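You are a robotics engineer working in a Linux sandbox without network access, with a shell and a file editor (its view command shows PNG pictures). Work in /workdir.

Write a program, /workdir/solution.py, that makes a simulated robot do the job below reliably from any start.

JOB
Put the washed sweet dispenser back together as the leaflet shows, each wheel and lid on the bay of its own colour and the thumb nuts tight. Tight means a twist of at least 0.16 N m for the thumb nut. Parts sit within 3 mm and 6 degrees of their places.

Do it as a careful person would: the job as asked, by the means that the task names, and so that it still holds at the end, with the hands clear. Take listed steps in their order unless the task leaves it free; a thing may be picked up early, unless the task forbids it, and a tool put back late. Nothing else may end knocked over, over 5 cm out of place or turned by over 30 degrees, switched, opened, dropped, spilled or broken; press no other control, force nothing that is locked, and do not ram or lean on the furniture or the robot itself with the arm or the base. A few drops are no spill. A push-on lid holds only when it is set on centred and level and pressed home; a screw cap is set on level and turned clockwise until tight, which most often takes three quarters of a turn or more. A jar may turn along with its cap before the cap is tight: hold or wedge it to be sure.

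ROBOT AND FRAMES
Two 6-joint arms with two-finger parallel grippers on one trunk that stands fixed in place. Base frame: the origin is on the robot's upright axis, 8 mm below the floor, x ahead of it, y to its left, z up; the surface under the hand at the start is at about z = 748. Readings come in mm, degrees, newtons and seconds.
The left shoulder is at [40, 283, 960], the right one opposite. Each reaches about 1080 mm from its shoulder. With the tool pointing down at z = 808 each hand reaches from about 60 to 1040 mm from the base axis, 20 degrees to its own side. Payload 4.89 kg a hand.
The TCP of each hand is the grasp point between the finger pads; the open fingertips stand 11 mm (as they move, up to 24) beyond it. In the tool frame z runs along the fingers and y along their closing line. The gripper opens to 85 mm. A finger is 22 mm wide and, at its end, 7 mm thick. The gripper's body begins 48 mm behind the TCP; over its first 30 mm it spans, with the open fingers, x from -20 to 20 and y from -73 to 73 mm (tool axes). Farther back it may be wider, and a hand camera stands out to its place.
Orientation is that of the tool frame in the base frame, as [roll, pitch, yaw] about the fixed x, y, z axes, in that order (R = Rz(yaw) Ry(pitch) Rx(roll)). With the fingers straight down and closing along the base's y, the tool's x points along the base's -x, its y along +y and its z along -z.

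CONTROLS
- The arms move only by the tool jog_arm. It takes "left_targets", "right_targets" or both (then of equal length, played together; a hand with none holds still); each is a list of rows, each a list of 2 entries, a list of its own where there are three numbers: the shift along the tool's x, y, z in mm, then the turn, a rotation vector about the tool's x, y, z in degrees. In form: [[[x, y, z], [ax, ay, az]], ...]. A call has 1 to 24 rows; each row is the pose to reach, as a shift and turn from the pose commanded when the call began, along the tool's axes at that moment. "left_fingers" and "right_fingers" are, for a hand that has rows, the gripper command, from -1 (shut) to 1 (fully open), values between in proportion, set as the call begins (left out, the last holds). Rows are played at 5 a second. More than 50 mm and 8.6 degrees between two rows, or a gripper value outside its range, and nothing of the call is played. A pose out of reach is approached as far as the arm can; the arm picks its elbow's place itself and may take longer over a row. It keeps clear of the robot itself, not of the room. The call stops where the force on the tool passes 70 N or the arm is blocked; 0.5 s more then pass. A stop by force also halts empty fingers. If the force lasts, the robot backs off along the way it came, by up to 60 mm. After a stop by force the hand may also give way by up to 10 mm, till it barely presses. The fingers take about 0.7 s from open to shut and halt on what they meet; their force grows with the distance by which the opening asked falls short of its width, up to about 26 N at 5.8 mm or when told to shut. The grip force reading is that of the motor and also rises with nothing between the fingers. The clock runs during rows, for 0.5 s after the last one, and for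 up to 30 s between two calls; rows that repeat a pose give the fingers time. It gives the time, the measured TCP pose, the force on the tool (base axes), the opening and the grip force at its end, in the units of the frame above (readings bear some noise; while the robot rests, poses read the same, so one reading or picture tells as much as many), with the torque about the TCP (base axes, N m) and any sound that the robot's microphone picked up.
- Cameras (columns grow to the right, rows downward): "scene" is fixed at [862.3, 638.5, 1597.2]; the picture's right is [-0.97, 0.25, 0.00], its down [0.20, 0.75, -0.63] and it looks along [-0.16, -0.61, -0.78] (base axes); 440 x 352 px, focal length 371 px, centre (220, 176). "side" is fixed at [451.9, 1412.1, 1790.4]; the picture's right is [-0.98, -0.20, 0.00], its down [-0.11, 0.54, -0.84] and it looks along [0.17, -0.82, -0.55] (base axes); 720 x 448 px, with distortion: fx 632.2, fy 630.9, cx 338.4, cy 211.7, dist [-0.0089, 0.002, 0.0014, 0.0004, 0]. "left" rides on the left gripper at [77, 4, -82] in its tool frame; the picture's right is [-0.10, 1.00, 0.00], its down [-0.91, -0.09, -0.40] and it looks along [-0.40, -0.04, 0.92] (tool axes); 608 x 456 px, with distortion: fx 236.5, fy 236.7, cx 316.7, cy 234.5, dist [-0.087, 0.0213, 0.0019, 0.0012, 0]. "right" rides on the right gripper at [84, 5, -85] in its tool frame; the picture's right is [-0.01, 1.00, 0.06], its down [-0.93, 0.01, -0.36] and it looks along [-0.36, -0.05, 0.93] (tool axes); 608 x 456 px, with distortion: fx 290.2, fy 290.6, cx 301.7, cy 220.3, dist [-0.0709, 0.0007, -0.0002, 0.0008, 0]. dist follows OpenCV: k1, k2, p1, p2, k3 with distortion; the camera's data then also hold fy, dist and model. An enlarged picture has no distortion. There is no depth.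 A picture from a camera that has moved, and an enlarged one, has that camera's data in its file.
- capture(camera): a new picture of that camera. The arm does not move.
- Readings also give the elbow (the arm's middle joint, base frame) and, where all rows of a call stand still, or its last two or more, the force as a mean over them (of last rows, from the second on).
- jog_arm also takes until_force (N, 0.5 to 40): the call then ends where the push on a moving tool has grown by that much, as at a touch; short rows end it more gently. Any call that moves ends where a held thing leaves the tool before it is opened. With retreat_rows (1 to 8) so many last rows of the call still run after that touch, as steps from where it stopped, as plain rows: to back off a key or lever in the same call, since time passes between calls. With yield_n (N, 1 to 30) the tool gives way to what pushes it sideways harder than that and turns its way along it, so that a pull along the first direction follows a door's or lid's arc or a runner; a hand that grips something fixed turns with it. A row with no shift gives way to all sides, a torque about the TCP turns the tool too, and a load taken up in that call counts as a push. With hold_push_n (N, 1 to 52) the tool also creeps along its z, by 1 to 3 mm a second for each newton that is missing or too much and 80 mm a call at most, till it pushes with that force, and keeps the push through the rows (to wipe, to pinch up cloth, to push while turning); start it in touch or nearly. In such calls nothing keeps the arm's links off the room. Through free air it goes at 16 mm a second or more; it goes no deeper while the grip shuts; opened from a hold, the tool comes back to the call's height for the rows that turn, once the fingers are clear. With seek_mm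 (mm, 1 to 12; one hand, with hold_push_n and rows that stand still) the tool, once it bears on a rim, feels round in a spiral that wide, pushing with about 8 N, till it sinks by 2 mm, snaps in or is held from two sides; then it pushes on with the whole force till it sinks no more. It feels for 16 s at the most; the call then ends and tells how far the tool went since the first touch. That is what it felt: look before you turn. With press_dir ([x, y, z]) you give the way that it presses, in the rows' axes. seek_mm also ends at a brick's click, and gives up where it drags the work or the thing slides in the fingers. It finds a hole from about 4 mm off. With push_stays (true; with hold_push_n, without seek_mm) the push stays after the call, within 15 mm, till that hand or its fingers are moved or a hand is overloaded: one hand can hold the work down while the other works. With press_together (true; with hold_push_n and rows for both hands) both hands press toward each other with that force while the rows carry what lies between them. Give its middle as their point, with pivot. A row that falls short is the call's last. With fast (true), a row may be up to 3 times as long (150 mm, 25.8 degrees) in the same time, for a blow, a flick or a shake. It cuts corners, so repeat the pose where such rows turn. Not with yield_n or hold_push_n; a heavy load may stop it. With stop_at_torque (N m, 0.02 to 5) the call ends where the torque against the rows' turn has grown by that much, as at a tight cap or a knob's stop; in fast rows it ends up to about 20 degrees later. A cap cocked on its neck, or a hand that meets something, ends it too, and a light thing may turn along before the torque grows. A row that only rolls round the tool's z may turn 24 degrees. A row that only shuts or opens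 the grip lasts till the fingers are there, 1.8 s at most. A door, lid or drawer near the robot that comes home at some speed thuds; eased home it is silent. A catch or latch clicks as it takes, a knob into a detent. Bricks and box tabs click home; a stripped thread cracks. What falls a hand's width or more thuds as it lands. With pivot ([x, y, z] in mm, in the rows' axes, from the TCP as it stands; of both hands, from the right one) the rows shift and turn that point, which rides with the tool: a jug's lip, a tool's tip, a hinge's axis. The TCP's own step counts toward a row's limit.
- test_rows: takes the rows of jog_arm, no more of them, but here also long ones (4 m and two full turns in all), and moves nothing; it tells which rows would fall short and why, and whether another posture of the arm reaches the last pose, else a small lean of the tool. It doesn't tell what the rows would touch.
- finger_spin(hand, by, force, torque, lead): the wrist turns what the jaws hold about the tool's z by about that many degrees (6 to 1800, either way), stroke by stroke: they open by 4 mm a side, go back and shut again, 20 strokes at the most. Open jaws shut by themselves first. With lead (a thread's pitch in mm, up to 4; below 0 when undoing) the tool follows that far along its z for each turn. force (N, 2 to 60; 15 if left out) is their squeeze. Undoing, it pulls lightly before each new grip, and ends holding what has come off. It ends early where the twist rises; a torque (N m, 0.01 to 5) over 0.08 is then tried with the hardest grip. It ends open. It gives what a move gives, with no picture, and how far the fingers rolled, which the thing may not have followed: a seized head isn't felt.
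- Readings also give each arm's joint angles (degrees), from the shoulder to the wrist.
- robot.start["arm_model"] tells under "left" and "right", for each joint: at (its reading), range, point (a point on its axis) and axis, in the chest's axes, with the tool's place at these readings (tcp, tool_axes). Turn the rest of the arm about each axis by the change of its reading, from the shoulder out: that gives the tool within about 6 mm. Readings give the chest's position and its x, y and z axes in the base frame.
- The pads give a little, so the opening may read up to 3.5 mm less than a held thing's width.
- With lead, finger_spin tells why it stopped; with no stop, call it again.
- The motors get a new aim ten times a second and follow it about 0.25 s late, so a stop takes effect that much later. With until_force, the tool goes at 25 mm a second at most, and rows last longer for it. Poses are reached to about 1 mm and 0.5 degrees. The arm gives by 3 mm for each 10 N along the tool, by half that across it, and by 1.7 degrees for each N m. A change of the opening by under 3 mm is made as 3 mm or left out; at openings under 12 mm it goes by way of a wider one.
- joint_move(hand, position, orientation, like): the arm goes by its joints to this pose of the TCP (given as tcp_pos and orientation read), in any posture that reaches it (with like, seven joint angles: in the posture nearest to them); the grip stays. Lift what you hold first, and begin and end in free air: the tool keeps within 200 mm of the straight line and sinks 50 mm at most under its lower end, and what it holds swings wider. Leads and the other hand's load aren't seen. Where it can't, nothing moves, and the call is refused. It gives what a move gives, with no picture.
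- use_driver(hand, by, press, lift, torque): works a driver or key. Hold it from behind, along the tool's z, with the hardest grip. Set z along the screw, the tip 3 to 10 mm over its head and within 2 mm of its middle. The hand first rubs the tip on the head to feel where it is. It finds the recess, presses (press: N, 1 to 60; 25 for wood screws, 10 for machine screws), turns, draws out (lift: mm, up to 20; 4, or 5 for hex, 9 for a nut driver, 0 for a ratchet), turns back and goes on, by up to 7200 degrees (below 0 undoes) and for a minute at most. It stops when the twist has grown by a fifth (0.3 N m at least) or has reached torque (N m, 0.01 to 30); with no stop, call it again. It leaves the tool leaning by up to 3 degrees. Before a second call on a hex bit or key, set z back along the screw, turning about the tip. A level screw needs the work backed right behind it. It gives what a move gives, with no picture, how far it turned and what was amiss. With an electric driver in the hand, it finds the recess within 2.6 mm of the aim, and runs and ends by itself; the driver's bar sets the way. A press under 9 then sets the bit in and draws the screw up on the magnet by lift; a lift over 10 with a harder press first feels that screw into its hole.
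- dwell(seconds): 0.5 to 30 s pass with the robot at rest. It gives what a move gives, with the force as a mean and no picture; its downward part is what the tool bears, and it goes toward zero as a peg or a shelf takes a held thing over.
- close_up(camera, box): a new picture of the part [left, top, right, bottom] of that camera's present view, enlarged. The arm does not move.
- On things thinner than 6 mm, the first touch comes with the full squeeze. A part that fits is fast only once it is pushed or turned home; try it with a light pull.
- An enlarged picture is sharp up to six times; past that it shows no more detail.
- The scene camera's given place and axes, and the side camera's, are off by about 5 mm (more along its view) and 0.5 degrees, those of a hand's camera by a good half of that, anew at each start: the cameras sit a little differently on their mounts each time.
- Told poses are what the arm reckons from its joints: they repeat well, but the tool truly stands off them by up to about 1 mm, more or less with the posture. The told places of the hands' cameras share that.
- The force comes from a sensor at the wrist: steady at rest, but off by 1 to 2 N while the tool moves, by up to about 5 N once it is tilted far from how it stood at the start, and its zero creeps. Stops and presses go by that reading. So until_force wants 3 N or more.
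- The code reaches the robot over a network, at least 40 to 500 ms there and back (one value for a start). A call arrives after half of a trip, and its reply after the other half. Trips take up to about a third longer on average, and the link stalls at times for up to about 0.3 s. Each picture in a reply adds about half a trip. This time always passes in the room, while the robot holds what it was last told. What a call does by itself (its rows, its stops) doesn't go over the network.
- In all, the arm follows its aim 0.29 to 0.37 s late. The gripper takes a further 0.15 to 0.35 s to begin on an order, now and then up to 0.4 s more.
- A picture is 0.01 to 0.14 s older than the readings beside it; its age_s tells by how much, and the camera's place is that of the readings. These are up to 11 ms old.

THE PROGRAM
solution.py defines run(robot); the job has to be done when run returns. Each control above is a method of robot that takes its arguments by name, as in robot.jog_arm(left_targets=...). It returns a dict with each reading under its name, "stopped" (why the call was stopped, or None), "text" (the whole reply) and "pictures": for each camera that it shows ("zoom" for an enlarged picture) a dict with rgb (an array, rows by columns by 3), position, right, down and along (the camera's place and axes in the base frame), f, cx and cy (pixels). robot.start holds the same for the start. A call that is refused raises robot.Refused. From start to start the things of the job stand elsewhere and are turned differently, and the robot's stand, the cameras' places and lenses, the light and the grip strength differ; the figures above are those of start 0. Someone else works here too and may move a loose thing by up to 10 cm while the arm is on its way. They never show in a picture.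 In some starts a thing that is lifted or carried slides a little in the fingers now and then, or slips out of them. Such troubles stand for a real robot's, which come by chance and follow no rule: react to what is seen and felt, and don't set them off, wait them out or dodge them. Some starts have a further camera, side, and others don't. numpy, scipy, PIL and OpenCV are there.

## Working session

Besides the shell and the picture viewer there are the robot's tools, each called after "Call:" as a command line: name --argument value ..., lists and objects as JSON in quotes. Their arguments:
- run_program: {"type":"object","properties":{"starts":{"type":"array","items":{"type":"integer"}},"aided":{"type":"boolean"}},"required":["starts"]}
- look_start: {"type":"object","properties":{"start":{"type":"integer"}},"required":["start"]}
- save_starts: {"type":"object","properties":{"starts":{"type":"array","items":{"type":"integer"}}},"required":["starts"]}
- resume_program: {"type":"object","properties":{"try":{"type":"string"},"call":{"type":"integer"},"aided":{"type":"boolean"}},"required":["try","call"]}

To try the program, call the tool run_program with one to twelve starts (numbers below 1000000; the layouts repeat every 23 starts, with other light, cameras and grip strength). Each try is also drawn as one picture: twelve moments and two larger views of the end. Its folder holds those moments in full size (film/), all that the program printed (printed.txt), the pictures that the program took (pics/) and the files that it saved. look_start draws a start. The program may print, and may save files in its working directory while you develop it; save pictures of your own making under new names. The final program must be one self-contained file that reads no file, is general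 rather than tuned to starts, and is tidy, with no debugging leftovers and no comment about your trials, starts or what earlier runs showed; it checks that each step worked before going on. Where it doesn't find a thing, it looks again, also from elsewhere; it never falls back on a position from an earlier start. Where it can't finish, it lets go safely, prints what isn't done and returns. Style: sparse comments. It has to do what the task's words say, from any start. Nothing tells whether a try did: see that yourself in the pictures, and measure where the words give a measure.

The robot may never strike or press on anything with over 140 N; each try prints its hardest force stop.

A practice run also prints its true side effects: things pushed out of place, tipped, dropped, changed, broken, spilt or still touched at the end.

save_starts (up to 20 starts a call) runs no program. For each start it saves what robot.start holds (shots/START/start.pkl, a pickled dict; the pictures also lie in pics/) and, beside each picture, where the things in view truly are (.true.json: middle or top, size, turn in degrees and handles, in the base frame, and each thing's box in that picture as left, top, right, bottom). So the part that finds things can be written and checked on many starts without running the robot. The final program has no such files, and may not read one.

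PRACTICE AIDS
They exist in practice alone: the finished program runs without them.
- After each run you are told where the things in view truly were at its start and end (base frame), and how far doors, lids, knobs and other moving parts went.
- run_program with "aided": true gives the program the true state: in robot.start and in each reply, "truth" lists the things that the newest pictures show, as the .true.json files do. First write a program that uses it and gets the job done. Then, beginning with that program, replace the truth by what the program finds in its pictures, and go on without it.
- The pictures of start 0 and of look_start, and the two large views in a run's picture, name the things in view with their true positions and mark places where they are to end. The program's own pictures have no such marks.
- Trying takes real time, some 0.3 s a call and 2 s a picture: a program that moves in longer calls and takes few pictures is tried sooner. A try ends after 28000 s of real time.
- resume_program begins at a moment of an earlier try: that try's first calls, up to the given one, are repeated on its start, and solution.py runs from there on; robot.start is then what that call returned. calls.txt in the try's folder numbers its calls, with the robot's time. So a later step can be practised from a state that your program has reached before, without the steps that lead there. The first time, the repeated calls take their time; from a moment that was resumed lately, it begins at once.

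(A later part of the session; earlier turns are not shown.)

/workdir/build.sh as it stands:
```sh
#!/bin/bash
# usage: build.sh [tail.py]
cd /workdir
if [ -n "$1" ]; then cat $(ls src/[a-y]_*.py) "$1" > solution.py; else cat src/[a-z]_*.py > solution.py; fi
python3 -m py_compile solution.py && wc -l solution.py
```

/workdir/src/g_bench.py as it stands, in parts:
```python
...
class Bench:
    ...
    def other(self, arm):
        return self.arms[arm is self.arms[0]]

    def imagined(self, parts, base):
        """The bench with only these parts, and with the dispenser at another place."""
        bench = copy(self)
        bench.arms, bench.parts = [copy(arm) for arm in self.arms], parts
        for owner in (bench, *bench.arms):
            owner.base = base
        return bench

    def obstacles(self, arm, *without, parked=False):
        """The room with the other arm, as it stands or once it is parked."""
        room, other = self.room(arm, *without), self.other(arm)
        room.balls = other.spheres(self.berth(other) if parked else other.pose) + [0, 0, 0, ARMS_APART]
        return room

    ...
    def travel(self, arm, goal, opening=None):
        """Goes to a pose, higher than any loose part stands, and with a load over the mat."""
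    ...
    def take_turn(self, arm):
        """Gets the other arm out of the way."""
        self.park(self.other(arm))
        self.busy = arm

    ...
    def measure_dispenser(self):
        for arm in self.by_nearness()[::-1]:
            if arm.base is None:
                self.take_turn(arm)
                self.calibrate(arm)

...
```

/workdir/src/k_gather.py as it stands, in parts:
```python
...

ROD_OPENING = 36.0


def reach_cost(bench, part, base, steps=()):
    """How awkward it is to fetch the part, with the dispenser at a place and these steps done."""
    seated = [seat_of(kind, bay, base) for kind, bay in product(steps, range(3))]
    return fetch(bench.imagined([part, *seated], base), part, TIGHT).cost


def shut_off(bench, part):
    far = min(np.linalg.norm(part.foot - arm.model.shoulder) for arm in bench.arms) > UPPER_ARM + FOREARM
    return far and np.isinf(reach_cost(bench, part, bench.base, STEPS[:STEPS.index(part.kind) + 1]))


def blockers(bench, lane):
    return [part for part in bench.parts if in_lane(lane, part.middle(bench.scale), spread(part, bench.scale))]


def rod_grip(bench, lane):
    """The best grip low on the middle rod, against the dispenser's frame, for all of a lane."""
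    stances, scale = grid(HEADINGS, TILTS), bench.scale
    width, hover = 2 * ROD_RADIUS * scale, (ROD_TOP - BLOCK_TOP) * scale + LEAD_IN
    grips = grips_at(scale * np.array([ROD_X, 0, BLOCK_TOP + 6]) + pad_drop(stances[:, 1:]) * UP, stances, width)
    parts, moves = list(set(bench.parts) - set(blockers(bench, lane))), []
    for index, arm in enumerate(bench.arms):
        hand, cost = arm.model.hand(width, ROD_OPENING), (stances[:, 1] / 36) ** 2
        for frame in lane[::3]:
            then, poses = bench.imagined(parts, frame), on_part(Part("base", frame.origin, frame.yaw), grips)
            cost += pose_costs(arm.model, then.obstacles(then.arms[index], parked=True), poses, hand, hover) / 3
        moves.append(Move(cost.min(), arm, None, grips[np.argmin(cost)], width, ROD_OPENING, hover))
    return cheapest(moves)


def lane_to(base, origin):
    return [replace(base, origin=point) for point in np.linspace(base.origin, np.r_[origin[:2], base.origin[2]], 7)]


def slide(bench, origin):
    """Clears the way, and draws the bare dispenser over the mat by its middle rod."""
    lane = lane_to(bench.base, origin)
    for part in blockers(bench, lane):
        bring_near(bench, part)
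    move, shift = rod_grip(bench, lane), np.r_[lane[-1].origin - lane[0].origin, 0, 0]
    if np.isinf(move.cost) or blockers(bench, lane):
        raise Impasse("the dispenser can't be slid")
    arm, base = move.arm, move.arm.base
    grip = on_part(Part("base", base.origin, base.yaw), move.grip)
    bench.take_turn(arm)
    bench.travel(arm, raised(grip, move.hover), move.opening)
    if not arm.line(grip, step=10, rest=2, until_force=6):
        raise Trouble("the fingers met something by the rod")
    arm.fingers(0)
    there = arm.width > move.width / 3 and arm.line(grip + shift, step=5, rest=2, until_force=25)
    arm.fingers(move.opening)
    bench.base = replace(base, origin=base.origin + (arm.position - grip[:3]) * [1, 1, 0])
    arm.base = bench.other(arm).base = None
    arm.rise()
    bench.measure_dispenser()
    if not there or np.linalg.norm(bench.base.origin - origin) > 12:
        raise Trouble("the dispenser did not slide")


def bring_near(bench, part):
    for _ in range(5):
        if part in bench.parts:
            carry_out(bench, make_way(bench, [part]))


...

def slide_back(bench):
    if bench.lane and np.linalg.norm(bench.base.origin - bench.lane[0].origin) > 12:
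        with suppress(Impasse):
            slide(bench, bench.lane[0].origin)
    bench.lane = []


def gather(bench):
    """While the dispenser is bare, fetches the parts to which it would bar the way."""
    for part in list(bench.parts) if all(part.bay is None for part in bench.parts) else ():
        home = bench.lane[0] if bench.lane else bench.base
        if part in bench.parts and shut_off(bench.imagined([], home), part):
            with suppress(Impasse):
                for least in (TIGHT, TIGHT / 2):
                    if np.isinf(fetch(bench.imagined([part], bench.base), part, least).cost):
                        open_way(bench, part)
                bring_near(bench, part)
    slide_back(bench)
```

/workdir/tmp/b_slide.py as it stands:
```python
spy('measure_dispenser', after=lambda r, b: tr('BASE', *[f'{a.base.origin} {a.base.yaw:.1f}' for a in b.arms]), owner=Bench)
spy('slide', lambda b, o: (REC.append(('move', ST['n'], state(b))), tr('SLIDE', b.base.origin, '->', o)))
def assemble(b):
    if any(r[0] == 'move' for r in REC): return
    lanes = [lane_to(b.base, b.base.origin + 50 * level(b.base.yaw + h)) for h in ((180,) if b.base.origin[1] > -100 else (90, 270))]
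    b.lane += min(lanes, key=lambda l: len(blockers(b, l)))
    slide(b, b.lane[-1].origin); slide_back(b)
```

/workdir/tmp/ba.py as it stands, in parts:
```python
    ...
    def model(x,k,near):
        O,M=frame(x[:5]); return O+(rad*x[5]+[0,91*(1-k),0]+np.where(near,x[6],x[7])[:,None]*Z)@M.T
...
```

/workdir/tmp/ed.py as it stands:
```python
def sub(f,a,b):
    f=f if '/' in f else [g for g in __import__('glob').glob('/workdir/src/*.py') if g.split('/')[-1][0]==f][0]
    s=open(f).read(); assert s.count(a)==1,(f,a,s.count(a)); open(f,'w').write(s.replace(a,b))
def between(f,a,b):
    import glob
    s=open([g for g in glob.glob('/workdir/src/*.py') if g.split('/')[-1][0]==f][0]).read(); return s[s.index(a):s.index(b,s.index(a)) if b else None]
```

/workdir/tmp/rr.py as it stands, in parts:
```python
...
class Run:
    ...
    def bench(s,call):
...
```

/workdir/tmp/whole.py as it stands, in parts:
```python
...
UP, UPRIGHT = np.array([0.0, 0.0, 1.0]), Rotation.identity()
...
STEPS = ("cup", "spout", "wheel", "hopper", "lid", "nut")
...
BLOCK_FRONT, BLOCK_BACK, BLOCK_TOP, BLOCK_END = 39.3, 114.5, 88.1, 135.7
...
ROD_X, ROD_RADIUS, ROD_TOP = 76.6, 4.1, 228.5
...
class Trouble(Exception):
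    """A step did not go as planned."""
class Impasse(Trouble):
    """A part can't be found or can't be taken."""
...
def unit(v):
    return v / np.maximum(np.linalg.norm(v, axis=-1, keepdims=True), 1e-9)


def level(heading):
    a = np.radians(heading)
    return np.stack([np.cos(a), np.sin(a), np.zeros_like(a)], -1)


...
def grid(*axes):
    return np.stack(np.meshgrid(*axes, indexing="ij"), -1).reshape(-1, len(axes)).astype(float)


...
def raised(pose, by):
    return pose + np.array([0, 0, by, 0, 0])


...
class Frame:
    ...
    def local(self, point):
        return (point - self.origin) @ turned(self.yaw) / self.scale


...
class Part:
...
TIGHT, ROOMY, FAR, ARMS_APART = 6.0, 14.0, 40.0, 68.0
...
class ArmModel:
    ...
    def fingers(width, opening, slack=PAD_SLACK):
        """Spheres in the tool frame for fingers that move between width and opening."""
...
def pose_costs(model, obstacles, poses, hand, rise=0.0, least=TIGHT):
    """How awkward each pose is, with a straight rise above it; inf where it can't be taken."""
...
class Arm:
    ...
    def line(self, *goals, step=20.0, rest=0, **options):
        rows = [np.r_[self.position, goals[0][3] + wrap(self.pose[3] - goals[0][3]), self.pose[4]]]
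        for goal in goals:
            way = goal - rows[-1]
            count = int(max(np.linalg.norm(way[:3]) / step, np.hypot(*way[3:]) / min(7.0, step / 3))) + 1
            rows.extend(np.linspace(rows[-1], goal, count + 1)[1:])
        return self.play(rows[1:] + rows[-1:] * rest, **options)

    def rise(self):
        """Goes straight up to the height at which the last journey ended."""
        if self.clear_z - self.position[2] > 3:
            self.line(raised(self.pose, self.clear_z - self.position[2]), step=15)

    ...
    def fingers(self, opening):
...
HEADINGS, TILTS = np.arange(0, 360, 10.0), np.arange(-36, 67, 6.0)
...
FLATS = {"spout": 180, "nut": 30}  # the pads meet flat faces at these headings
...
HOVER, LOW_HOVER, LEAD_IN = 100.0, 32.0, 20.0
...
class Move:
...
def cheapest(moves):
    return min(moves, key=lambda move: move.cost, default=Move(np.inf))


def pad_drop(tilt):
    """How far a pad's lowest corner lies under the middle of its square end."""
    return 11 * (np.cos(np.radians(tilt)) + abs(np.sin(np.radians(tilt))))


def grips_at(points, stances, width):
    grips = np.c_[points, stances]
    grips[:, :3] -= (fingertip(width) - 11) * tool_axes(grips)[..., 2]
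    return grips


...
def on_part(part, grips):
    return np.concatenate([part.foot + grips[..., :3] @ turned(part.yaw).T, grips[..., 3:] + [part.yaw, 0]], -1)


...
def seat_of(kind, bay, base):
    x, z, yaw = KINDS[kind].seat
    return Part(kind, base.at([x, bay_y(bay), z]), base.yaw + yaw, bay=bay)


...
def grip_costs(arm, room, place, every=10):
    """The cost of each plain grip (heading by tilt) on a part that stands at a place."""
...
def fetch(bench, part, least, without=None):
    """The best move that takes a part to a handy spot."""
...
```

Call:
run_program --starts '[21,9,3]' --aided true

```text
start 21: the program ran to its end; ended at 689 s after 218 calls; force stops 0; side effects: none; picture: runs/039_start21/film.png
truly, at the start (base frame, mm): catch cup middle [723.0, -562.0, 759.0], turned 124.0 degrees; spout middle [608.0, -172.0, 758.0], turned -139.0 degrees; portion wheel middle [711.0, -477.0, 750.0], turned 157.0 degrees; hopper middle [896.0, -119.0, 784.0], turned -82.0 degrees; hopper lid middle [813.0, -577.0, 753.0], turned 104.0 degrees; catch cup middle [744.0, -27.0, 759.0], turned -169.0 degrees; spout middle [580.0, -235.0, 758.0], turned -105.0 degrees; portion wheel middle [633.0, -545.0, 750.0], turned 151.0 degrees; hopper middle [807.0, -470.0, 784.0], turned -48.0 degrees; hopper lid middle [681.0, -3.0, 753.0], turned 164.0 degrees; catch cup middle [588.0, -323.0, 759.0], turned -27.0 degrees; spout middle [848.0, -345.0, 758.0], turned -161.0 degrees; portion wheel middle [644.0, -87.0, 750.0], turned -174.0 degrees; hopper middle [1085.0, -116.0, 784.0], turned 161.0 degrees; hopper lid middle [889.0, -34.0, 753.0], turned -4.0 degrees; thumb nut middle [883.0, -279.0, 749.0], turned -58.0 degrees
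truly, at the end (base frame, mm): catch cup middle [723.0, -562.0, 759.0], turned 124.0 degrees; spout middle [608.0, -172.0, 758.0], turned -139.0 degrees; portion wheel middle [711.0, -477.0, 750.0], turned 157.0 degrees; hopper middle [896.0, -119.0, 784.0], turned -82.0 degrees; hopper lid middle [813.0, -577.0, 753.0], turned 104.0 degrees; catch cup middle [744.0, -27.0, 759.0], turned -169.0 degrees; spout middle [580.0, -235.0, 758.0], turned -105.0 degrees; portion wheel middle [633.0, -545.0, 750.0], turned 151.0 degrees; hopper middle [807.0, -470.0, 784.0], turned -48.0 degrees; hopper lid middle [681.0, -3.0, 753.0], turned 164.0 degrees; catch cup middle [588.0, -323.0, 759.0], turned -27.0 degrees; spout middle [848.0, -345.0, 758.0], turned -161.0 degrees; portion wheel middle [644.0, -87.0, 750.0], turned -174.0 degrees; hopper middle [545.0, -443.0, 784.0], turned 160.0 degrees; hopper lid middle [889.0, -34.0, 753.0], turned -4.0 degrees; thumb nut middle [883.0, -279.0, 749.0], turned -58.0 degrees
[131] Setback: the dispenser did not slide.
[218] Not done: cup of the red bay, cup of the yellow bay, cup of the green bay, spout of the red bay, spout of the yellow bay, spout of the green bay, wheel of the red bay, wheel of the yellow bay, wheel of the green bay, hopper of the red bay, hopper of the yellow bay, hopper of the green bay, lid of the red bay, lid of the yellow bay, lid of the green bay, nut of the red bay, nut of the yellow bay, nut of the green bay.
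rods [[800.0, -181.0], [775.0, -263.0], [751.0, -345.0]] yaw -107 z [767, 807, 835, 887, 934, 954]

start 9: the program ran to its end; ended at 334 s after 111 calls; force stops 0; side effects: none; picture: runs/039_start9/film.png
truly, at the start (base frame, mm): catch cup middle [863.0, -190.0, 760.0], turned 9.0 degrees; spout middle [633.0, -119.0, 759.0], turned 61.0 degrees; portion wheel middle [944.0, 110.0, 752.0], turned -44.0 degrees; hopper middle [633.0, 278.0, 787.0], turned 99.0 degrees; hopper lid middle [933.0, 239.0, 754.0], turned -112.0 degrees; catch cup middle [722.0, -99.0, 760.0], turned -162.0 degrees; spout middle [635.0, 132.0, 759.0], turned -58.0 degrees; portion wheel middle [800.0, 497.0, 752.0], turned 8.0 degrees; hopper middle [979.0, -49.0, 787.0], turned -180.0 degrees; hopper lid middle [901.0, 361.0, 754.0], turned -165.0 degrees; catch cup middle [614.0, 196.0, 760.0], turned -12.0 degrees; spout middle [637.0, 63.0, 759.0], turned -84.0 degrees; portion wheel middle [807.0, -53.0, 752.0], turned -143.0 degrees; hopper middle [622.0, 407.0, 787.0], turned -5.0 degrees; hopper lid middle [979.0, -165.0, 754.0], turned 174.0 degrees; thumb nut middle [779.0, 429.0, 751.0], turned -133.0 degrees
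truly, at the end (base frame, mm): catch cup middle [863.0, -190.0, 760.0], turned 9.0 degrees; spout middle [633.0, -119.0, 759.0], turned 61.0 degrees; portion wheel middle [944.0, 110.0, 752.0], turned -44.0 degrees; hopper middle [633.0, 278.0, 787.0], turned 99.0 degrees; hopper lid middle [933.0, 239.0, 754.0], turned -112.0 degrees; catch cup middle [722.0, -99.0, 760.0], turned -162.0 degrees; spout middle [635.0, 132.0, 759.0], turned -58.0 degrees; portion wheel middle [800.0, 497.0, 752.0], turned 8.0 degrees; hopper middle [979.0, -49.0, 787.0], turned -180.0 degrees; hopper lid middle [901.0, 361.0, 754.0], turned -165.0 degrees; catch cup middle [614.0, 196.0, 760.0], turned -12.0 degrees; spout middle [637.0, 63.0, 759.0], turned -84.0 degrees; portion wheel middle [807.0, -53.0, 752.0], turned -143.0 degrees; hopper middle [622.0, 407.0, 787.0], turned -5.0 degrees; hopper lid middle [979.0, -165.0, 754.0], turned 174.0 degrees; thumb nut middle [779.0, 429.0, 751.0], turned -133.0 degrees
[93] Setback: the dispenser did not slide.
[111] Not done: cup of the red bay, cup of the yellow bay, cup of the green bay, spout of the red bay, spout of the yellow bay, spout of the green bay, wheel of the red bay, wheel of the yellow bay, wheel of the green bay, hopper of the red bay, hopper of the yellow bay, hopper of the green bay, lid of the red bay, lid of the yellow bay, lid of the green bay, nut of the red bay, nut of the yellow bay, nut of the green bay.
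rods [[812.0, 217.0], [823.0, 129.0], [834.0, 42.0]] yaw -83 z [769, 810, 839, 892, 941, 962]

start 3: the program ran to its end; ended at 330 s after 111 calls; force stops 0; side effects: none; picture: runs/039_start3/film.png
truly, at the start (base frame, mm): catch cup middle [445.0, -558.0, 752.0], turned -44.0 degrees; spout middle [590.0, -733.0, 751.0], turned 134.0 degrees; portion wheel middle [502.0, -656.0, 744.0], turned 132.0 degrees; hopper middle [804.0, -543.0, 778.0], turned 39.0 degrees; hopper lid middle [619.0, -199.0, 746.0], turned 123.0 degrees; catch cup middle [907.0, -395.0, 752.0], turned 102.0 degrees; spout middle [566.0, -341.0, 751.0], turned -121.0 degrees; portion wheel middle [550.0, -590.0, 744.0], turned -29.0 degrees; hopper middle [691.0, -600.0, 778.0], turned -107.0 degrees; hopper lid middle [598.0, -272.0, 746.0], turned -174.0 degrees; catch cup middle [702.0, -707.0, 752.0], turned 120.0 degrees; spout middle [511.0, -334.0, 751.0], turned -114.0 degrees; portion wheel middle [695.0, -115.0, 744.0], turned -135.0 degrees; hopper middle [956.0, -278.0, 778.0], turned -127.0 degrees; hopper lid middle [787.0, -145.0, 746.0], turned 129.0 degrees; thumb nut middle [882.0, -275.0, 743.0], turned 161.0 degrees
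truly, at the end (base frame, mm): catch cup middle [445.0, -558.0, 752.0], turned -44.0 degrees; spout middle [590.0, -733.0, 751.0], turned 134.0 degrees; portion wheel middle [502.0, -656.0, 744.0], turned 132.0 degrees; hopper middle [804.0, -543.0, 778.0], turned 39.0 degrees; hopper lid middle [619.0, -199.0, 746.0], turned 123.0 degrees; catch cup middle [907.0, -395.0, 752.0], turned 102.0 degrees; spout middle [566.0, -341.0, 751.0], turned -121.0 degrees; portion wheel middle [550.0, -590.0, 744.0], turned -29.0 degrees; hopper middle [691.0, -600.0, 778.0], turned -107.0 degrees; hopper lid middle [598.0, -272.0, 746.0], turned -174.0 degrees; catch cup middle [702.0, -707.0, 752.0], turned 120.0 degrees; spout middle [511.0, -334.0, 751.0], turned -114.0 degrees; portion wheel middle [695.0, -115.0, 744.0], turned -135.0 degrees; hopper middle [956.0, -278.0, 778.0], turned -127.0 degrees; hopper lid middle [787.0, -145.0, 746.0], turned 129.0 degrees; thumb nut middle [882.0, -275.0, 743.0], turned 161.0 degrees
[93] Setback: the dispenser did not slide.
[111] Not done: cup of the red bay, cup of the yellow bay, cup of the green bay, spout of the red bay, spout of the yellow bay, spout of the green bay, wheel of the red bay, wheel of the yellow bay, wheel of the green bay, hopper of the red bay, hopper of the yellow bay, hopper of the green bay, lid of the red bay, lid of the yellow bay, lid of the green bay, nut of the red bay, nut of the yellow bay, nut of the green bay.
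rods [[768.0, -368.0], [711.0, -434.0], [654.0, -500.0]] yaw -131 z [761, 802, 829, 882, 930, 950]
```

```bash
cd /workdir; for s in 21 9 3; do echo == $s; grep -v -E "SURVEY|Not done" runs/039_start$s/trace.txt | cut -c1-175 | head -$([ $s = 21 ] && echo 62 || echo 10) | grep -v "  seen"; done
```

```text
== 21
[36 91s] BASE [ 709.1 -251.3  741.3] 343.2 [ 709.3 -251.8  742.1] 343.2
[52 119s] SLIDE [ 709.1 -251.3  741.3] -> [ 694.9 -224.9  741.3]
[53 151s]    jog_arm r [ 798.7 -500.2 1112.9] F [ 0.3 -0.9 -0.3] w 35.9 
[54 154s]    jog_arm r [ 770.8 -265.6 1008.3] F [ 1.6 -0.9 -0.6] w 35.9 
[55 162s]    jog_arm r [ 770.5 -265.7  854.3] F [ 1.7 -0.4 -0.3] w 35.9 
[56 163s]    jog_arm r [ 770.2 -266.1  854.4] F [ 0.3 -2.4  0.2] w 8.0 
[58 167s]    jog_arm r [ 757.1 -244.1  853.3] F [  5.3 -15.3  -0.7] w 8.0 
[59 169s]    jog_arm r [ 755.7 -238.6  854.2] F [ 1.1 -0.6 -1.1] w 35.5 
[92 258s] BASE [ 700.9 -234.1  741.5] 343.4 [ 701.  -234.4  742. ] 343.5
[92 258s] SLIDE [ 700.9 -234.1  741.5] -> [ 709.5 -205.3  741.5]
[93 288s]    jog_arm r [ 761.6 -248.9 1008.6] F [ 1.1 -0.4 -0.6] w 35.5 
[94 296s]    jog_arm r [ 760.9 -248.6  853.8] F [ 1.7 -0.9 -0.3] w 35.5 
[95 297s]    jog_arm r [ 761.5 -248.   854. ] F [ 3.2  0.9 -0.1] w 8.0 
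[97 300s]    jog_arm r [ 765.4 -239.4  853.5] F [ 6.8  5.7 -0.5] w 8.0 stopped in row 5 (right hand): the force on the tool changed by as much as was asked; the commanded pose
[98 302s]    jog_arm r [ 763.6 -241.8  853.7] F [ 1.4 -0.5 -0.4] w 35.5 
[131 394s] BASE [ 704.9 -225.9  741.5] 343.5 [ 704.9 -226.2  742. ] 343.6
[131 394s] PRINT Setback: the dispenser did not slide.
[131 394s] BASE [ 704.9 -225.9  741.5] 343.5 [ 704.9 -226.2  742. ] 343.6
[147 422s] MOVE hopper None [1085.2 -115.9  741.5] -> None right grip [-29.1   6.1  97.6  55.   60. ] cost 23
[148 454s]    jog_arm r [ 813.8 -497.4 1113.6] F [ 0.3 -0.3  0.5] w 15.6 
[149 464s]    jog_arm r [ 843.3 -340.8 1019. ] F [-0.3 -0.3  0.9] w 15.6 
[150 469s]    jog_arm r [ 990.  -158.4  903.2] F [ 1.3  3.1 -0.1] w 15.6 
[151 472s]    jog_arm r [1056.3 -109.7  871.5] F [1.9 4.  0.1] w 15.6 
[153 476s]    jog_arm r [1056.2 -109.8  863.4] F [1.9 4.1 0. ] w 15.6 
[155 478s]    jog_arm r [1056.2 -110.   839.1] F [1.7 4.6 0.5] w 15.6 
[156 480s]    jog_arm r [1056.2 -109.9  839.2] F [1.9 4.3 0.8] w 4.4 
[159 482s]   in hand hopper 0.25 [ 0.9 -0.  -1.7] [ 0.  1. -0.] err [-0.3  0.6  0.4] tilt 2 dyaw 113.0
[162 500s]   in hand hopper 0.19 [ 0.5  0.  -0.2] [-0.   0.7  0. ] err [-0.9  1.5  0.4] tilt 2 dyaw 112.2
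[166 511s]    jog_arm r [ 517.  -436.   839.4] F [2.  4.4 1.9] w 4.4 stopped in row 12 (right hand): the force on the tool changed by as much as was asked; the commanded pose 
[167 512s]    jog_arm r [ 517.4 -436.6  839.3] F [1.7 4.9 1.4] w 4.4 stopped in row 3 (right hand): the force on the tool changed by as much as was asked; the commanded pose n
[167 512s]   down hopper [0.5 0.5 1.7]
[168 514s]    jog_arm r [ 517.1 -435.3  839.6] F [2.  4.4 0.1] w 14.1 
[176 534s]   EXAM [ 544.7 -441.8  784.4] ['hopper'] [('hopper', 0, -2, '0.54', 'err [0.4 0.3 0.4] tilt 0 dyaw -11.9')]
[176 534s] SLIDE [ 704.9 -225.9  741.5] -> [ 709.1 -251.3  741.3]
[177 566s]    jog_arm r [ 685.1 -298.2  984.2] F [-0.2 -1.7 -0.1] w 35.9 
[178 570s]    jog_arm r [ 764.9 -240.3 1008.9] F [ 1.2 -0.4 -0.6] w 35.9 
[179 577s]    jog_arm r [ 766.  -240.2  854.3] F [ 1.5 -0.3  0. ] w 35.9 
[180 579s]    jog_arm r [ 766.1 -240.   854.4] F [ 1.5 -0.4 -0.2] w 8.0 
[182 582s]    jog_arm r [ 769.7 -259.1  853.1] F [ 1.9 15.8 -0.3] w 8.0 
[183 584s]    jog_arm r [ 770.3 -265.1  853.6] F [ 1.2 -0.1 -0.4] w 36.5 
[216 680s] BASE [ 705.7 -242.1  741.2] 343.3 [ 705.7 -242.5  741.8] 343.3
[218 689s] cpu 182.99382668
== 9
[34 82s] BASE [760.  123.8 742.4] 7.0 [759.8 123.9 742.6] 7.0
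[50 109s] SLIDE [759.8 123.9 742.6] -> [710.1 117.8 742.6]
[53 150s]    jog_arm r [ 360.3 -546.4 1212.1] F [ 0.6  0.6 -0.6] w 36.4 
[54 155s]    jog_arm r [ 693.7  -56.4 1073. ] F [ 0.5  0.7 -0.5] w 36.4 
[55 159s]    jog_arm r [ 823.1  136.2 1016.1] F [-0.1  0.4 -0.2] w 36.4 
[56 166s]    jog_arm r [823.4 135.2 858.6] F [-0.9  0.6  0.1] w 36.4 
[57 168s]    jog_arm r [823.3 135.  858.6] F [-0.8 -0.6  0.2] w 8.5 
[59 171s]    jog_arm r [805.8 132.7 857.7] F [-12.8  -4.   -0.2] w 8.5 stopped in row 6 (right hand): the force on the tool changed by as much as was asked; the commanded pose
[60 174s]    jog_arm r [805.9 132.8 857.8] F [-0.4  1.3 -0.2] w 36.0 
[93 269s] BASE [748.9 120.  742.4] 6.9 [748.6 120.1 742.4] 7.0
== 3
[37 91s] BASE [ 648.7 -392.   734.6] 319.0 [ 647.8 -391.4  734.3] 319.0
[53 118s] SLIDE [ 648.7 -392.   734.6] -> [ 681.5 -354.3  734.6]
[54 151s]    jog_arm r [ 616.2 -699.  1107.1] F [0.8 0.  0.1] w 36.4 
[55 154s]    jog_arm r [ 699.8 -430.7 1001.9] F [-0.2  0.5 -1.1] w 36.4 
[56 161s]    jog_arm r [ 699.7 -430.9  848.8] F [-1.1  0.7 -0.7] w 36.4 
[57 163s]    jog_arm r [ 699.5 -431.1  848.9] F [-2.   0.2 -0.5] w 7.9 
[59 166s]    jog_arm r [ 705.9 -424.2  848. ] F [ 9.   7.7 -1.4] w 7.9 stopped in row 5 (right hand): the force on the tool changed by as much as was asked; the commanded pose
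[60 168s]    jog_arm r [ 703.5 -426.5  849.3] F [ 0.2  0.6 -1.5] w 35.5 
[93 262s] BASE [ 655.1 -385.6  734.7] 319.2 [ 654.5 -385.4  734.1] 319.2
[93 262s] PRINT Setback: the dispenser did not slide.
```

```bash
cd /workdir/tmp; cat > e35.py <<'EOF'
from ed import *
sub('k', between('k', "def rod_grip", "def lane_to"), '''def rod_grip(bench, lane):
    """The best grip low on the middle rod, against the dispenser's frame. A pad should push the rod along the lane."""
    stances, scale = grid(HEADINGS, TILTS), bench.scale
    width, hover = 2 * ROD_RADIUS * scale, (ROD_TOP - BLOCK_TOP) * scale + LEAD_IN
    grips = grips_at(scale * np.array([ROD_X, 0, BLOCK_TOP + 4]) + pad_drop(stances[:, 1:]) * UP, stances, width)
    by_friction = level(stances[:, 0]) @ unit(lane[0].local(lane[-1].origin))
    parts, moves = list(set(bench.parts) - set(blockers(bench, lane))), []
    for index, arm in enumerate(bench.arms):
        hand, cost = arm.model.hand(width, ROD_OPENING), (stances[:, 1] / 36) ** 2 + 20 * by_friction ** 2
        for frame in lane[::3]:
            then, poses = bench.imagined(parts, frame), on_part(Part("base", frame.origin, frame.yaw), grips)
            cost += pose_costs(arm.model, then.obstacles(then.arms[index], parked=True), poses, hand, hover) / 3
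        moves.append(Move(cost.min(), arm, None, grips[np.argmin(cost)], width, ROD_OPENING, hover))
    return cheapest(moves)


''')
sub('k', between('k', "def slide(bench, origin)", "def bring_near"), '''def tug(bench, shift):
    """Draws the bare dispenser a short way over the mat, and finds it anew."""
    lane = lane_to(bench.base, bench.base.origin + shift)
    for part in blockers(bench, lane):
        bring_near(bench, part)
    move = rod_grip(bench, lane)
    if np.isinf(move.cost) or blockers(bench, lane):
        raise Impasse("the dispenser can't be slid")
    arm, base = move.arm, move.arm.base
    grip = on_part(Part("base", base.origin, base.yaw), move.grip)
    bench.take_turn(arm)
    bench.travel(arm, raised(grip, move.hover), move.opening)
    if not arm.line(grip, step=10, rest=2, until_force=6):
        raise Trouble("the fingers met something by the rod")
    arm.fingers(0)
    if arm.width > move.width / 3:
        arm.line(grip + np.r_[shift, 0, 0], step=3, rest=2, until_force=40)
    arm.fingers(move.opening)
    bench.base = replace(base, origin=np.r_[base.origin[:2] + arm.position[:2] - grip[:2], bench.table])
    arm.base = bench.other(arm).base = None
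    arm.rise()
    bench.measure_dispenser()


def slide(bench, origin):
    before = np.inf
    while (left := np.linalg.norm((origin - bench.base.origin)[:2])) > 12:
        if left > before - 5:
            raise Impasse("the dispenser does not slide")
        tug(bench, (origin - bench.base.origin) * [1, 1, 0] * min(LONGEST_TUG / left, 1))
        before = left


''')
sub('k', "ROD_OPENING = 36.0", "ROD_OPENING, LONGEST_TUG = 36.0, 50.0")
sub('k', between('k', "def slide_back", "def gather"), '')
sub('k', """    slide_back(bench)
""", """    with suppress(Impasse):
        if bench.lane:
            slide(bench, bench.lane[0].origin)
    bench.lane = []
""")
EOF
python3 e35.py; sed -i 's/slide_back(b)/slide(b, b.lane[0].origin)/' b_slide.py; export OMP_NUM_THREADS=1 OPENBLAS_NUM_THREADS=1 ONLY=1; (python3 mc.py 21:21 9:2 9:21 11:0 18:21 4:15 > m3a.txt 2>&1 & sleep 2; python3 mc.py 18:0 9:0 9:4 14:4 21:5 21:13 > m3b.txt 2>&1; wait); cat m3a.txt m3b.txt
```

```text
21:21 1070 SLIDE[0, 30] (h!R-57:24W) SLIDE[0, 0] 62s
9:2 940 SLIDE[-22, -21] (w!R51:12) SLIDE[0, 0] 90s
9:21 1027 SLIDE[-21, -21] (s!L-6:3) SLIDE[0, 0] 98s
11:0 979 SLIDE[-30, 0] (h!R-24:0) (s!R27:8) SLIDE[0, 0] 87s
18:21 982 SLIDE[-21, -21] (s!L-6:4) SLIDE[0, 0] 87s
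4:15 1168 SLIDE[-21, -21] (h!L-27:1) (l!L45:12) SLIDE[0, 0] 80s
18:0 1001 SLIDE[-30, 0] (h!R-24:1) (s!R27:9) SLIDE[0, 0] 70s
9:0 980 SLIDE[-30, 0] (h!R-21:0) (s!R27:8) SLIDE[0, 0] 80s
9:4 1001 SLIDE[-21, -21] (n!L48:5) SLIDE[0, 0] 57s
14:4 973 (n!L51:18) 34s
21:5 1071 (s!R0:0) SLIDE[-35, 35] (w!R0:0) (l!R0:1) SLIDE[-64, 64] (h!R-9:0) (c!R-45:30W) SLIDE[-28, 28] SLIDE[0, 0] 99s
21:13 1089 (n!R0:1) SLIDE[0, -50] (w!R0:0) SLIDE[0, -100] (s!R0:0) SLIDE[0, -135] (h!R-54:12) SLIDE[0, -85] SLIDE[0, -35] SLIDE[0, 0] 65s
```

```bash
cd /workdir/tmp; export OMP_NUM_THREADS=1 OPENBLAS_NUM_THREADS=1 ONLY=1; (python3 mc.py $(for i in 0 1 2 3 4 5 6 7 8 9 10; do echo $i:$i; done) > m3a.txt 2>&1 & sleep 2; python3 mc.py $(for i in 11 12 13 14 15 16 17 18 19 20 22; do echo $i:$i; done) > m3b.txt 2>&1; wait); cat m3a.txt m3b.txt | tr '\n' ';'
```

```text
0:0 1005 26s;1:1 996 18s;2:2 963 39s;3:3 908 12s;4:4 1059 19s;5:5 1046 50s;6:6 983 32s;7:7 839 23s;8:8 997 21s;9:9 991 25s;10:10 960 25s;11:11 1053 26s;12:12 933 13s;13:13 1021 26s;14:14 967 22s;15:15 1020 27s;16:16 937 24s;17:17 1023 19s;18:18 985 21s;19:19 1000 19s;20:20 1002 31s;22:22 935 19s;
```

```bash
cd /workdir/tmp; cat > e36.py <<'EOF'
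from ed import *
sub('k', between('k', "def reach_cost", "def blockers"), '''def shut_off(bench, part, base):
    """Whether no grip would take the part when its turn comes."""
    seated = [seat_of(kind, bay, base) for kind, bay in product(STEPS[:STEPS.index(part.kind) + 1], range(3))]
    then = bench.imagined([part, *seated], base)
    plain = (grip_costs(arm, then.obstacles(arm, parked=True), part, FLATS.get(part.kind, 30)) for arm in then.arms)
    return all(np.isinf(cost.min()) for cost in plain) and np.isinf(fetch(then, part, TIGHT).cost)


def reach_cost(bench, part, base, least=TIGHT):
    return fetch(bench.imagined([part], base), part, least).cost


''')
sub('k', """        home = bench.lane[0] if bench.lane else bench.base
        if part in bench.parts and shut_off(bench.imagined([], home), part):
""", """        if part in bench.parts and shut_off(bench, part, bench.lane[0] if bench.lane else bench.base):
""")
sub('k', "np.isinf(fetch(bench.imagined([part], bench.base), part, least).cost)", "np.isinf(reach_cost(bench, part, bench.base, least))")
EOF
python3 e36.py; ONLY=1 python3 mc.py 2:2 6:9; cd ..; cat tmp/x_trace.py tmp/b_slide.py > tmp/x.py; ./build.sh tmp/x.py
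```

```text
2:2 963 2s
6:9 966 (l!R54:18) 16s
2287 solution.py
```

Call:
run_program --starts '[44,9]' --aided true

```text
start 44: the program ran to its end; ended at 439 s after 161 calls; force stops 0; side effects: none; picture: runs/040_start44/film.png
truly, at the start (base frame, mm): catch cup middle [723.0, -562.0, 759.0], turned 124.0 degrees; spout middle [608.0, -172.0, 758.0], turned -139.0 degrees; portion wheel middle [711.0, -477.0, 750.0], turned 157.0 degrees; hopper middle [896.0, -119.0, 784.0], turned -82.0 degrees; hopper lid middle [813.0, -577.0, 753.0], turned 104.0 degrees; catch cup middle [744.0, -27.0, 759.0], turned -169.0 degrees; spout middle [580.0, -235.0, 758.0], turned -105.0 degrees; portion wheel middle [633.0, -545.0, 750.0], turned 151.0 degrees; hopper middle [807.0, -470.0, 784.0], turned -48.0 degrees; hopper lid middle [681.0, -3.0, 753.0], turned 164.0 degrees; catch cup middle [588.0, -323.0, 759.0], turned -27.0 degrees; spout middle [848.0, -345.0, 758.0], turned -161.0 degrees; portion wheel middle [644.0, -87.0, 750.0], turned -174.0 degrees; hopper middle [1085.0, -116.0, 784.0], turned 161.0 degrees; hopper lid middle [889.0, -34.0, 753.0], turned -4.0 degrees; thumb nut middle [883.0, -279.0, 749.0], turned -58.0 degrees
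truly, at the end (base frame, mm): catch cup middle [723.0, -562.0, 759.0], turned 124.0 degrees; spout middle [608.0, -172.0, 758.0], turned -139.0 degrees; portion wheel middle [711.0, -477.0, 750.0], turned 157.0 degrees; hopper middle [896.0, -119.0, 784.0], turned -82.0 degrees; hopper lid middle [813.0, -577.0, 753.0], turned 104.0 degrees; catch cup middle [744.0, -27.0, 759.0], turned -169.0 degrees; spout middle [580.0, -235.0, 758.0], turned -105.0 degrees; portion wheel middle [633.0, -545.0, 750.0], turned 151.0 degrees; hopper middle [807.0, -470.0, 784.0], turned -48.0 degrees; hopper lid middle [681.0, -3.0, 753.0], turned 164.0 degrees; catch cup middle [588.0, -323.0, 759.0], turned -27.0 degrees; spout middle [848.0, -345.0, 758.0], turned -161.0 degrees; portion wheel middle [644.0, -87.0, 750.0], turned -174.0 degrees; hopper middle [542.0, -441.0, 784.0], turned 156.0 degrees; hopper lid middle [889.0, -34.0, 753.0], turned -4.0 degrees; thumb nut middle [883.0, -279.0, 749.0], turned -58.0 degrees
[161] Not done: cup of the red bay, cup of the yellow bay, cup of the green bay, spout of the red bay, spout of the yellow bay, spout of the green bay, wheel of the red bay, wheel of the yellow bay, wheel of the green bay, hopper of the red bay, hopper of the yellow bay, hopper of the green bay, lid of the red bay, lid of the yellow bay, lid of the green bay, nut of the red bay, nut of the yellow bay, nut of the green bay.
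rods [[792.0, -180.0], [773.0, -263.0], [754.0, -347.0]] yaw -103 z [767, 807, 834, 886, 934, 954]

start 9: the program ran to its end; ended at 924 s after 314 calls; force stops 1, the hardest at 91 N; side effects: none; picture: runs/040_start9/film.png
truly, at the start (base frame, mm): catch cup middle [863.0, -190.0, 760.0], turned 9.0 degrees; spout middle [633.0, -119.0, 759.0], turned 61.0 degrees; portion wheel middle [944.0, 110.0, 752.0], turned -44.0 degrees; hopper middle [633.0, 278.0, 787.0], turned 99.0 degrees; hopper lid middle [933.0, 239.0, 754.0], turned -112.0 degrees; catch cup middle [722.0, -99.0, 760.0], turned -162.0 degrees; spout middle [635.0, 132.0, 759.0], turned -58.0 degrees; portion wheel middle [800.0, 497.0, 752.0], turned 8.0 degrees; hopper middle [979.0, -49.0, 787.0], turned -180.0 degrees; hopper lid middle [901.0, 361.0, 754.0], turned -165.0 degrees; catch cup middle [614.0, 196.0, 760.0], turned -12.0 degrees; spout middle [637.0, 63.0, 759.0], turned -84.0 degrees; portion wheel middle [807.0, -53.0, 752.0], turned -143.0 degrees; hopper middle [622.0, 407.0, 787.0], turned -5.0 degrees; hopper lid middle [979.0, -165.0, 754.0], turned 174.0 degrees; thumb nut middle [779.0, 429.0, 751.0], turned -133.0 degrees
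truly, at the end (base frame, mm): catch cup middle [863.0, -190.0, 760.0], turned 9.0 degrees; spout middle [633.0, -119.0, 759.0], turned 61.0 degrees; portion wheel middle [944.0, 110.0, 752.0], turned -44.0 degrees; hopper middle [633.0, 278.0, 787.0], turned 99.0 degrees; hopper lid middle [933.0, 239.0, 754.0], turned -112.0 degrees; catch cup middle [722.0, -99.0, 760.0], turned -162.0 degrees; spout middle [635.0, 132.0, 759.0], turned -58.0 degrees; portion wheel middle [800.0, 497.0, 752.0], turned 8.0 degrees; hopper middle [979.0, -49.0, 787.0], turned -180.0 degrees; hopper lid middle [901.0, 361.0, 754.0], turned -165.0 degrees; catch cup middle [614.0, 196.0, 760.0], turned -12.0 degrees; spout middle [637.0, 63.0, 759.0], turned -84.0 degrees; portion wheel middle [807.0, -53.0, 752.0], turned -143.0 degrees; hopper middle [622.0, 407.0, 787.0], turned -5.0 degrees; hopper lid middle [979.0, -165.0, 754.0], turned 174.0 degrees; thumb nut middle [779.0, 429.0, 751.0], turned -133.0 degrees
[258] Setback: the dispenser does not slide.
[314] Not done: cup of the red bay, cup of the yellow bay, cup of the green bay, spout of the red bay, spout of the yellow bay, spout of the green bay, wheel of the red bay, wheel of the yellow bay, wheel of the green bay, hopper of the red bay, hopper of the yellow bay, hopper of the green bay, lid of the red bay, lid of the yellow bay, lid of the green bay, nut of the red bay, nut of the yellow bay, nut of the green bay.
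rods [[816.0, 219.0], [821.0, 131.0], [827.0, 43.0]] yaw -86 z [769, 810, 839, 892, 941, 962]
```

```bash
cd /workdir; for s in 44 9; do echo == $s; grep -v -E "SURVEY|Not done|  seen|in hand" runs/040_start$s/trace.txt | grep -v -E " (9[0-9][0-9]|1[0-9][0-9][0-9])\.[0-9 ]\] F.* w [0-9.]+ $" | cut -c1-230 | head -$([ $s = 44 ] && echo 30 || echo 60); done
```

```text
== 44
[35 75s] BASE [ 708.  -251.1  740.8] 343.2 [ 708.3 -251.4  740.6] 343.1
[51 101s] SLIDE [ 708.  -251.1  740.8] -> [ 693.8 -224.7  740.8]
[56 153s]    jog_arm r [ 773.5 -274.8  855.8] F [0.6 0.6 0.4] w 35.5 
[57 155s]    jog_arm r [ 773.7 -275.1  855.8] F [ 1.1 -0.7  0.4] w 8.0 
[59 159s]    jog_arm r [ 760.7 -254.2  853.8] F [  8.4 -12.8   0.4] w 8.0 
[60 161s]    jog_arm r [ 758.6 -248.8  854.4] F [0.5 0.2 0.7] w 35.5 
[91 244s] BASE [ 693.9 -232.3  741.2] 344.3 [ 693.9 -232.2  741.4] 344.4
[91 244s] MOVE hopper None [1084.2 -115.8  740.8] -> None right grip [-29.5   3.5  97.6  60.   60. ] cost 30
[94 262s]    jog_arm r [ 956.4 -150.7  891.5] F [0.9 0.4 2.2] w 15.5 
[95 265s]    jog_arm r [1055.1 -113.2  870.7] F [1.4 0.5 1.4] w 15.5 
[97 268s]    jog_arm r [1054.5 -112.2  862.8] F [1.7 0.3 1.4] w 15.5 
[99 270s]    jog_arm r [1054.6 -112.8  838.9] F [1.3 0.3 1.6] w 15.5 
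[100 272s]    jog_arm r [1054.7 -112.9  838.7] F [1.4 0.2 1.1] w 4.5 
[110 295s]    jog_arm r [ 514.9 -435.2  839.1] F [2.2 0.3 1.9] w 4.5 stopped in row 12 (right hand): the force on the tool changed by as much as was asked; the commanded pose now lies on the row's line, as far along as the tool go
[111 296s]    jog_arm r [ 514.8 -435.5  839.1] F [ 2.2 -0.2  1.8] w 4.5 stopped in row 3 (right hand): the force on the tool changed by as much as was asked; the commanded pose now lies on the row's line, as far along as the tool 
[111 296s]   down hopper [-0.2 -0.1  0.4]
[112 298s]    jog_arm r [ 514.7 -435.4  839. ] F [2.  0.4 1.5] w 14.8 
[120 318s]   EXAM [ 543.5 -441.5  784.1] ['hopper'] [('hopper', 0, 0, '0.58', 'err [-0.2  0.4  0.1] tilt 0 dyaw -6.0')]
[120 318s] SLIDE [ 693.9 -232.3  741.2] -> [ 708.  -251.1  740.8]
[123 336s]    jog_arm r [ 759.3 -254.9  855.1] F [0.7 0.6 0.7] w 36.0 
[124 338s]    jog_arm r [ 759.6 -255.4  855.2] F [ 1.7 -0.8  0.6] w 8.0 
[126 342s]    jog_arm r [ 769.5 -266.9  853.7] F [-8.1 15.7  0.2] w 8.0 
[127 343s]    jog_arm r [ 773.4 -273.1  855.7] F [0.5 1.1 0. ] w 35.5 
[159 431s] BASE [ 702.1 -247.3  741. ] 347.3 [ 702.2 -247.5  741.2] 347.4
[161 439s] cpu 75.18292985
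== 9
[35 85s] BASE [760.  123.7 742.6] 7.0 [759.8 123.8 742.2] 7.0
[51 112s] SLIDE [759.8 123.8 742.2] -> [710.2 117.7 742.2]
[56 165s]    jog_arm l [831.9 127.6 859. ] F [ 0.6 -0.6  0.2] w 35.6 
[57 167s]    jog_arm l [831.3 128.3 859.1] F [-2.6  0.5  0.8] w 8.5 
[59 173s]    jog_arm l [786.6 123.3 858.9] F [13.   1.   0.1] w 8.5 
[60 175s]    jog_arm l [781.9 121.8 859.6] F [ 0.1 -0.1  0.5] w 36.0 
[94 266s] BASE [717.5 122.  742.6] 6.8 [717.4 122.3 742.4] 6.8
[94 266s] SLIDE [717.4 122.3 742.4] -> [759.8 123.8 742.2]
[98 292s]    jog_arm l [788.3 125.8 858.8] F [0.3 0.1 0.9] w 36.0 
[99 295s]    jog_arm l [788.3 125.8 858.9] F [ 0.1 -0.3  1.4] w 8.5 
[101 300s]    jog_arm l [823.9 129.1 865.6] F [-22.2   5.6  14.8] w 13.1 
[102 301s]    jog_arm l [823.  130.2 864.8] F [-16.2   9.    1.7] w 32.4 stops so far: 1, the hardest at 91 N | stopped in row 3 (left hand): the force on the tool passed its limit at 91 N (the readings are from after the stop); t
[103 303s]    jog_arm l [822.6 134.6 867.3] F [-15.2  14.9   6.3] w 18.0 stops so far: 1, the hardest at 91 N
[104 304s]    jog_arm l [822.4 134.6 867.3] F [-15.7  15.4   7.4] w 18.0 stops so far: 1, the hardest at 91 N
[105 307s]    jog_arm l [ 824.1  131.2 1015.3] F [-0.2  0.3 -0.4] w 14.8 stops so far: 1, the hardest at 91 N
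[106 313s]    jog_arm l [ 358.8  542.7 1211.4] F [-0.3 -0.5 -0.6] w 14.8 stops so far: 1, the hardest at 91 N
[107 314s]    jog_arm l [ 360.3  546.4 1212.4] F [-0.2 -0.7 -0.1] w 14.8 stops so far: 1, the hardest at 91 N
[108 320s]    jog_arm r [ 817.7 -136.8  963.3] F [-2.1 -0.5  1.3] w 85.1 stops so far: 1, the hardest at 91 N
[109 322s]    jog_arm r [ 839.8 -118.4  951.3] F [-3.   0.   0.8] w 85.1 stops so far: 1, the hardest at 91 N
[111 325s]    jog_arm r [ 674.7 -177.3 1064.9] F [-2.5  0.2  0.6] w 85.1 stops so far: 1, the hardest at 91 N
[113 331s]    jog_arm r [ 539.3  225.5 1135.6] F [-0.6 -0.3  0.2] w 85.1 stops so far: 1, the hardest at 91 N
[114 332s]    jog_arm r [ 536.   232.3 1139.4] F [-0.8 -0.1  0. ] w 85.1 stops so far: 1, the hardest at 91 N
[116 337s]    jog_arm r [ 785.4  -82.4 1001.5] F [-1.5  0.1  0.8] w 85.1 stops so far: 1, the hardest at 91 N
[118 341s]    jog_arm r [ 639.2  -33.6 1002. ] F [-1.3  0.   0.4] w 85.1 stops so far: 1, the hardest at 91 N
[120 346s]    jog_arm r [657.3 236.4 981. ] F [ 0.3  0.4 -0.1] w 85.1 stops so far: 1, the hardest at 91 N
[122 353s]    jog_arm r [ 408.7 -414.2 1174.3] F [-0.4  0.3  0.2] w 85.1 stops so far: 1, the hardest at 91 N
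[123 355s]    jog_arm r [ 360.2 -545.6 1213.2] F [-0.5 -0.2  0.1] w 85.1 stops so far: 1, the hardest at 91 N
[124 361s]    jog_arm l [ 475.7  133.2 1148.7] F [-0.3  0.1  0.7] w 14.8 stops so far: 1, the hardest at 91 N
[125 365s]    jog_arm l [ 526.6  -61.2 1116.1] F [-1.2  0.1  0.4] w 14.8 stops so far: 1, the hardest at 91 N
[127 369s]    jog_arm l [507.3 202.1 919.7] F [-0.4 -0.8  1.2] w 14.8 stops so far: 1, the hardest at 91 N
[129 374s]    jog_arm l [ 672.6  295.3 1022.9] F [-0.4 -0.2 -0.9] w 14.8 stops so far: 1, the hardest at 91 N
[131 378s]    jog_arm l [ 843.4  336.  1166.2] F [-1.3 -0.6 -0.8] w 14.8 stops so far: 1, the hardest at 91 N
[133 384s]    jog_arm l [756.9 -99.2 999.9] F [-0.2  0.2  0.4] w 14.8 stops so far: 1, the hardest at 91 N
[135 388s]    jog_arm l [688.  345.6 987.2] F [-0.7 -1.1 -0.1] w 14.8 stops so far: 1, the hardest at 91 N
[136 388s] BASE [727.3 114.4 742.7] 7.7 [726.9 114.6 742. ] 7.7
[137 395s]    jog_arm l [ 797.1  127.8 1015.6] F [-0.8  0.1  0.2] w 35.6 stops so far: 1, the hardest at 91 N
[138 403s]    jog_arm l [797.3 128.  858.6] F [-0.6 -0.6  0.6] w 35.6 stops so far: 1, the hardest at 91 N
[139 404s]    jog_arm l [797.3 128.1 858.7] F [-0.6 -0.3  0.1] w 8.5 stops so far: 1, the hardest at 91 N
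[140 406s]    jog_arm l [797.3 128.  858.7] F [-1.1 -0.3 -0.1] w 8.5 stops so far: 1, the hardest at 91 N
[141 409s]    jog_arm l [822.2 131.7 862.9] F [-23.1 -13.    8.1] w 11.2 stops so far: 1, the hardest at 91 N
[142 411s]    jog_arm l [825.8 134.6 859.8] F [-13.6  -6.2   1. ] w 37.6 stops so far: 1, the hardest at 91 N
[143 414s]    jog_arm l [ 828.2  136.3 1016.6] F [-0.8  0.3 -0.8] w 35.6 stops so far: 1, the hardest at 91 N
[144 420s]    jog_arm l [ 406.3  505.2 1192.2] F [-0.1 -0.2 -0.1] w 35.6 stops so far: 1, the hardest at 91 N
[145 422s]    jog_arm l [ 360.3  546.4 1211.6] F [ 0.7 -0.4  0. ] w 35.6 stops so far: 1, the hardest at 91 N
[146 428s]    jog_arm r [ 912.  -187.3 1065. ] F [-2.5  0.1  1.4] w 85.1 stops so far: 1, the hardest at 91 N
[148 431s]    jog_arm r [660.4 -90.9 950. ] F [-2.7  0.9  1.7] w 85.1 stops so far: 1, the hardest at 91 N
[150 437s]    jog_arm r [ 494.5   57.4 1099.7] F [-0.4  0.4 -0.1] w 85.1 stops so far: 1, the hardest at 91 N
[152 443s]    jog_arm r [ 630.4   30.5 1038. ] F [-1.1  0.2  0.7] w 85.1 stops so far: 1, the hardest at 91 N
[153 444s]    jog_arm r [ 630.2   29.5 1037.6] F [-1.3  0.2  0.7] w 85.1 stops so far: 1, the hardest at 91 N
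[155 447s]    jog_arm r [ 659.1 -154.9 1099.7] F [-2.3 -0.1  0.8] w 85.1 stops so far: 1, the hardest at 91 N
[157 453s]    jog_arm r [578.9 284.4 917.6] F [-1.4  0.4  0.4] w 85.1 stops so far: 1, the hardest at 91 N
[158 455s]    jog_arm r [576.8 291.6 915.7] F [-1.6  0.6  0.7] w 85.1 stops so far: 1, the hardest at 91 N
[160 462s]    jog_arm r [ 462.5  -66.9 1124.7] F [-0.2  0.5  0.3] w 85.1 stops so far: 1, the hardest at 91 N
[161 468s]    jog_arm r [ 359.1 -545.  1215.6] F [-0.4  0.8  0.2] w 85.1 stops so far: 1, the hardest at 91 N
[162 474s]    jog_arm l [ 637.7  127.8 1098.4] F [-0.8  0.2 -0.3] w 35.6 stops so far: 1, the hardest at 91 N
[163 477s]    jog_arm l [ 755.3  -52.5 1048.4] F [-0.8  0.5  0.4] w 35.6 stops so far: 1, the hardest at 91 N
[165 482s]    jog_arm l [514.1 207.5 918.9] F [ 0.2 -0.2  0.8] w 35.6 stops so far: 1, the hardest at 91 N
[167 486s]    jog_arm l [ 736.9 -131.9  955. ] F [-0.2 -0.5  1. ] w 35.6 stops so far: 1, the hardest at 91 N
[169 492s]    jog_arm l [578.6 235.4 999. ] F [-0.8  0.2 -1.1] w 35.6 stops so far: 1, the hardest at 91 N
[171 498s]    jog_arm l [ 540.   166.8 1165.9] F [-0.1  0.7 -0.4] w 35.6 stops so far: 1, the hardest at 91 N
```

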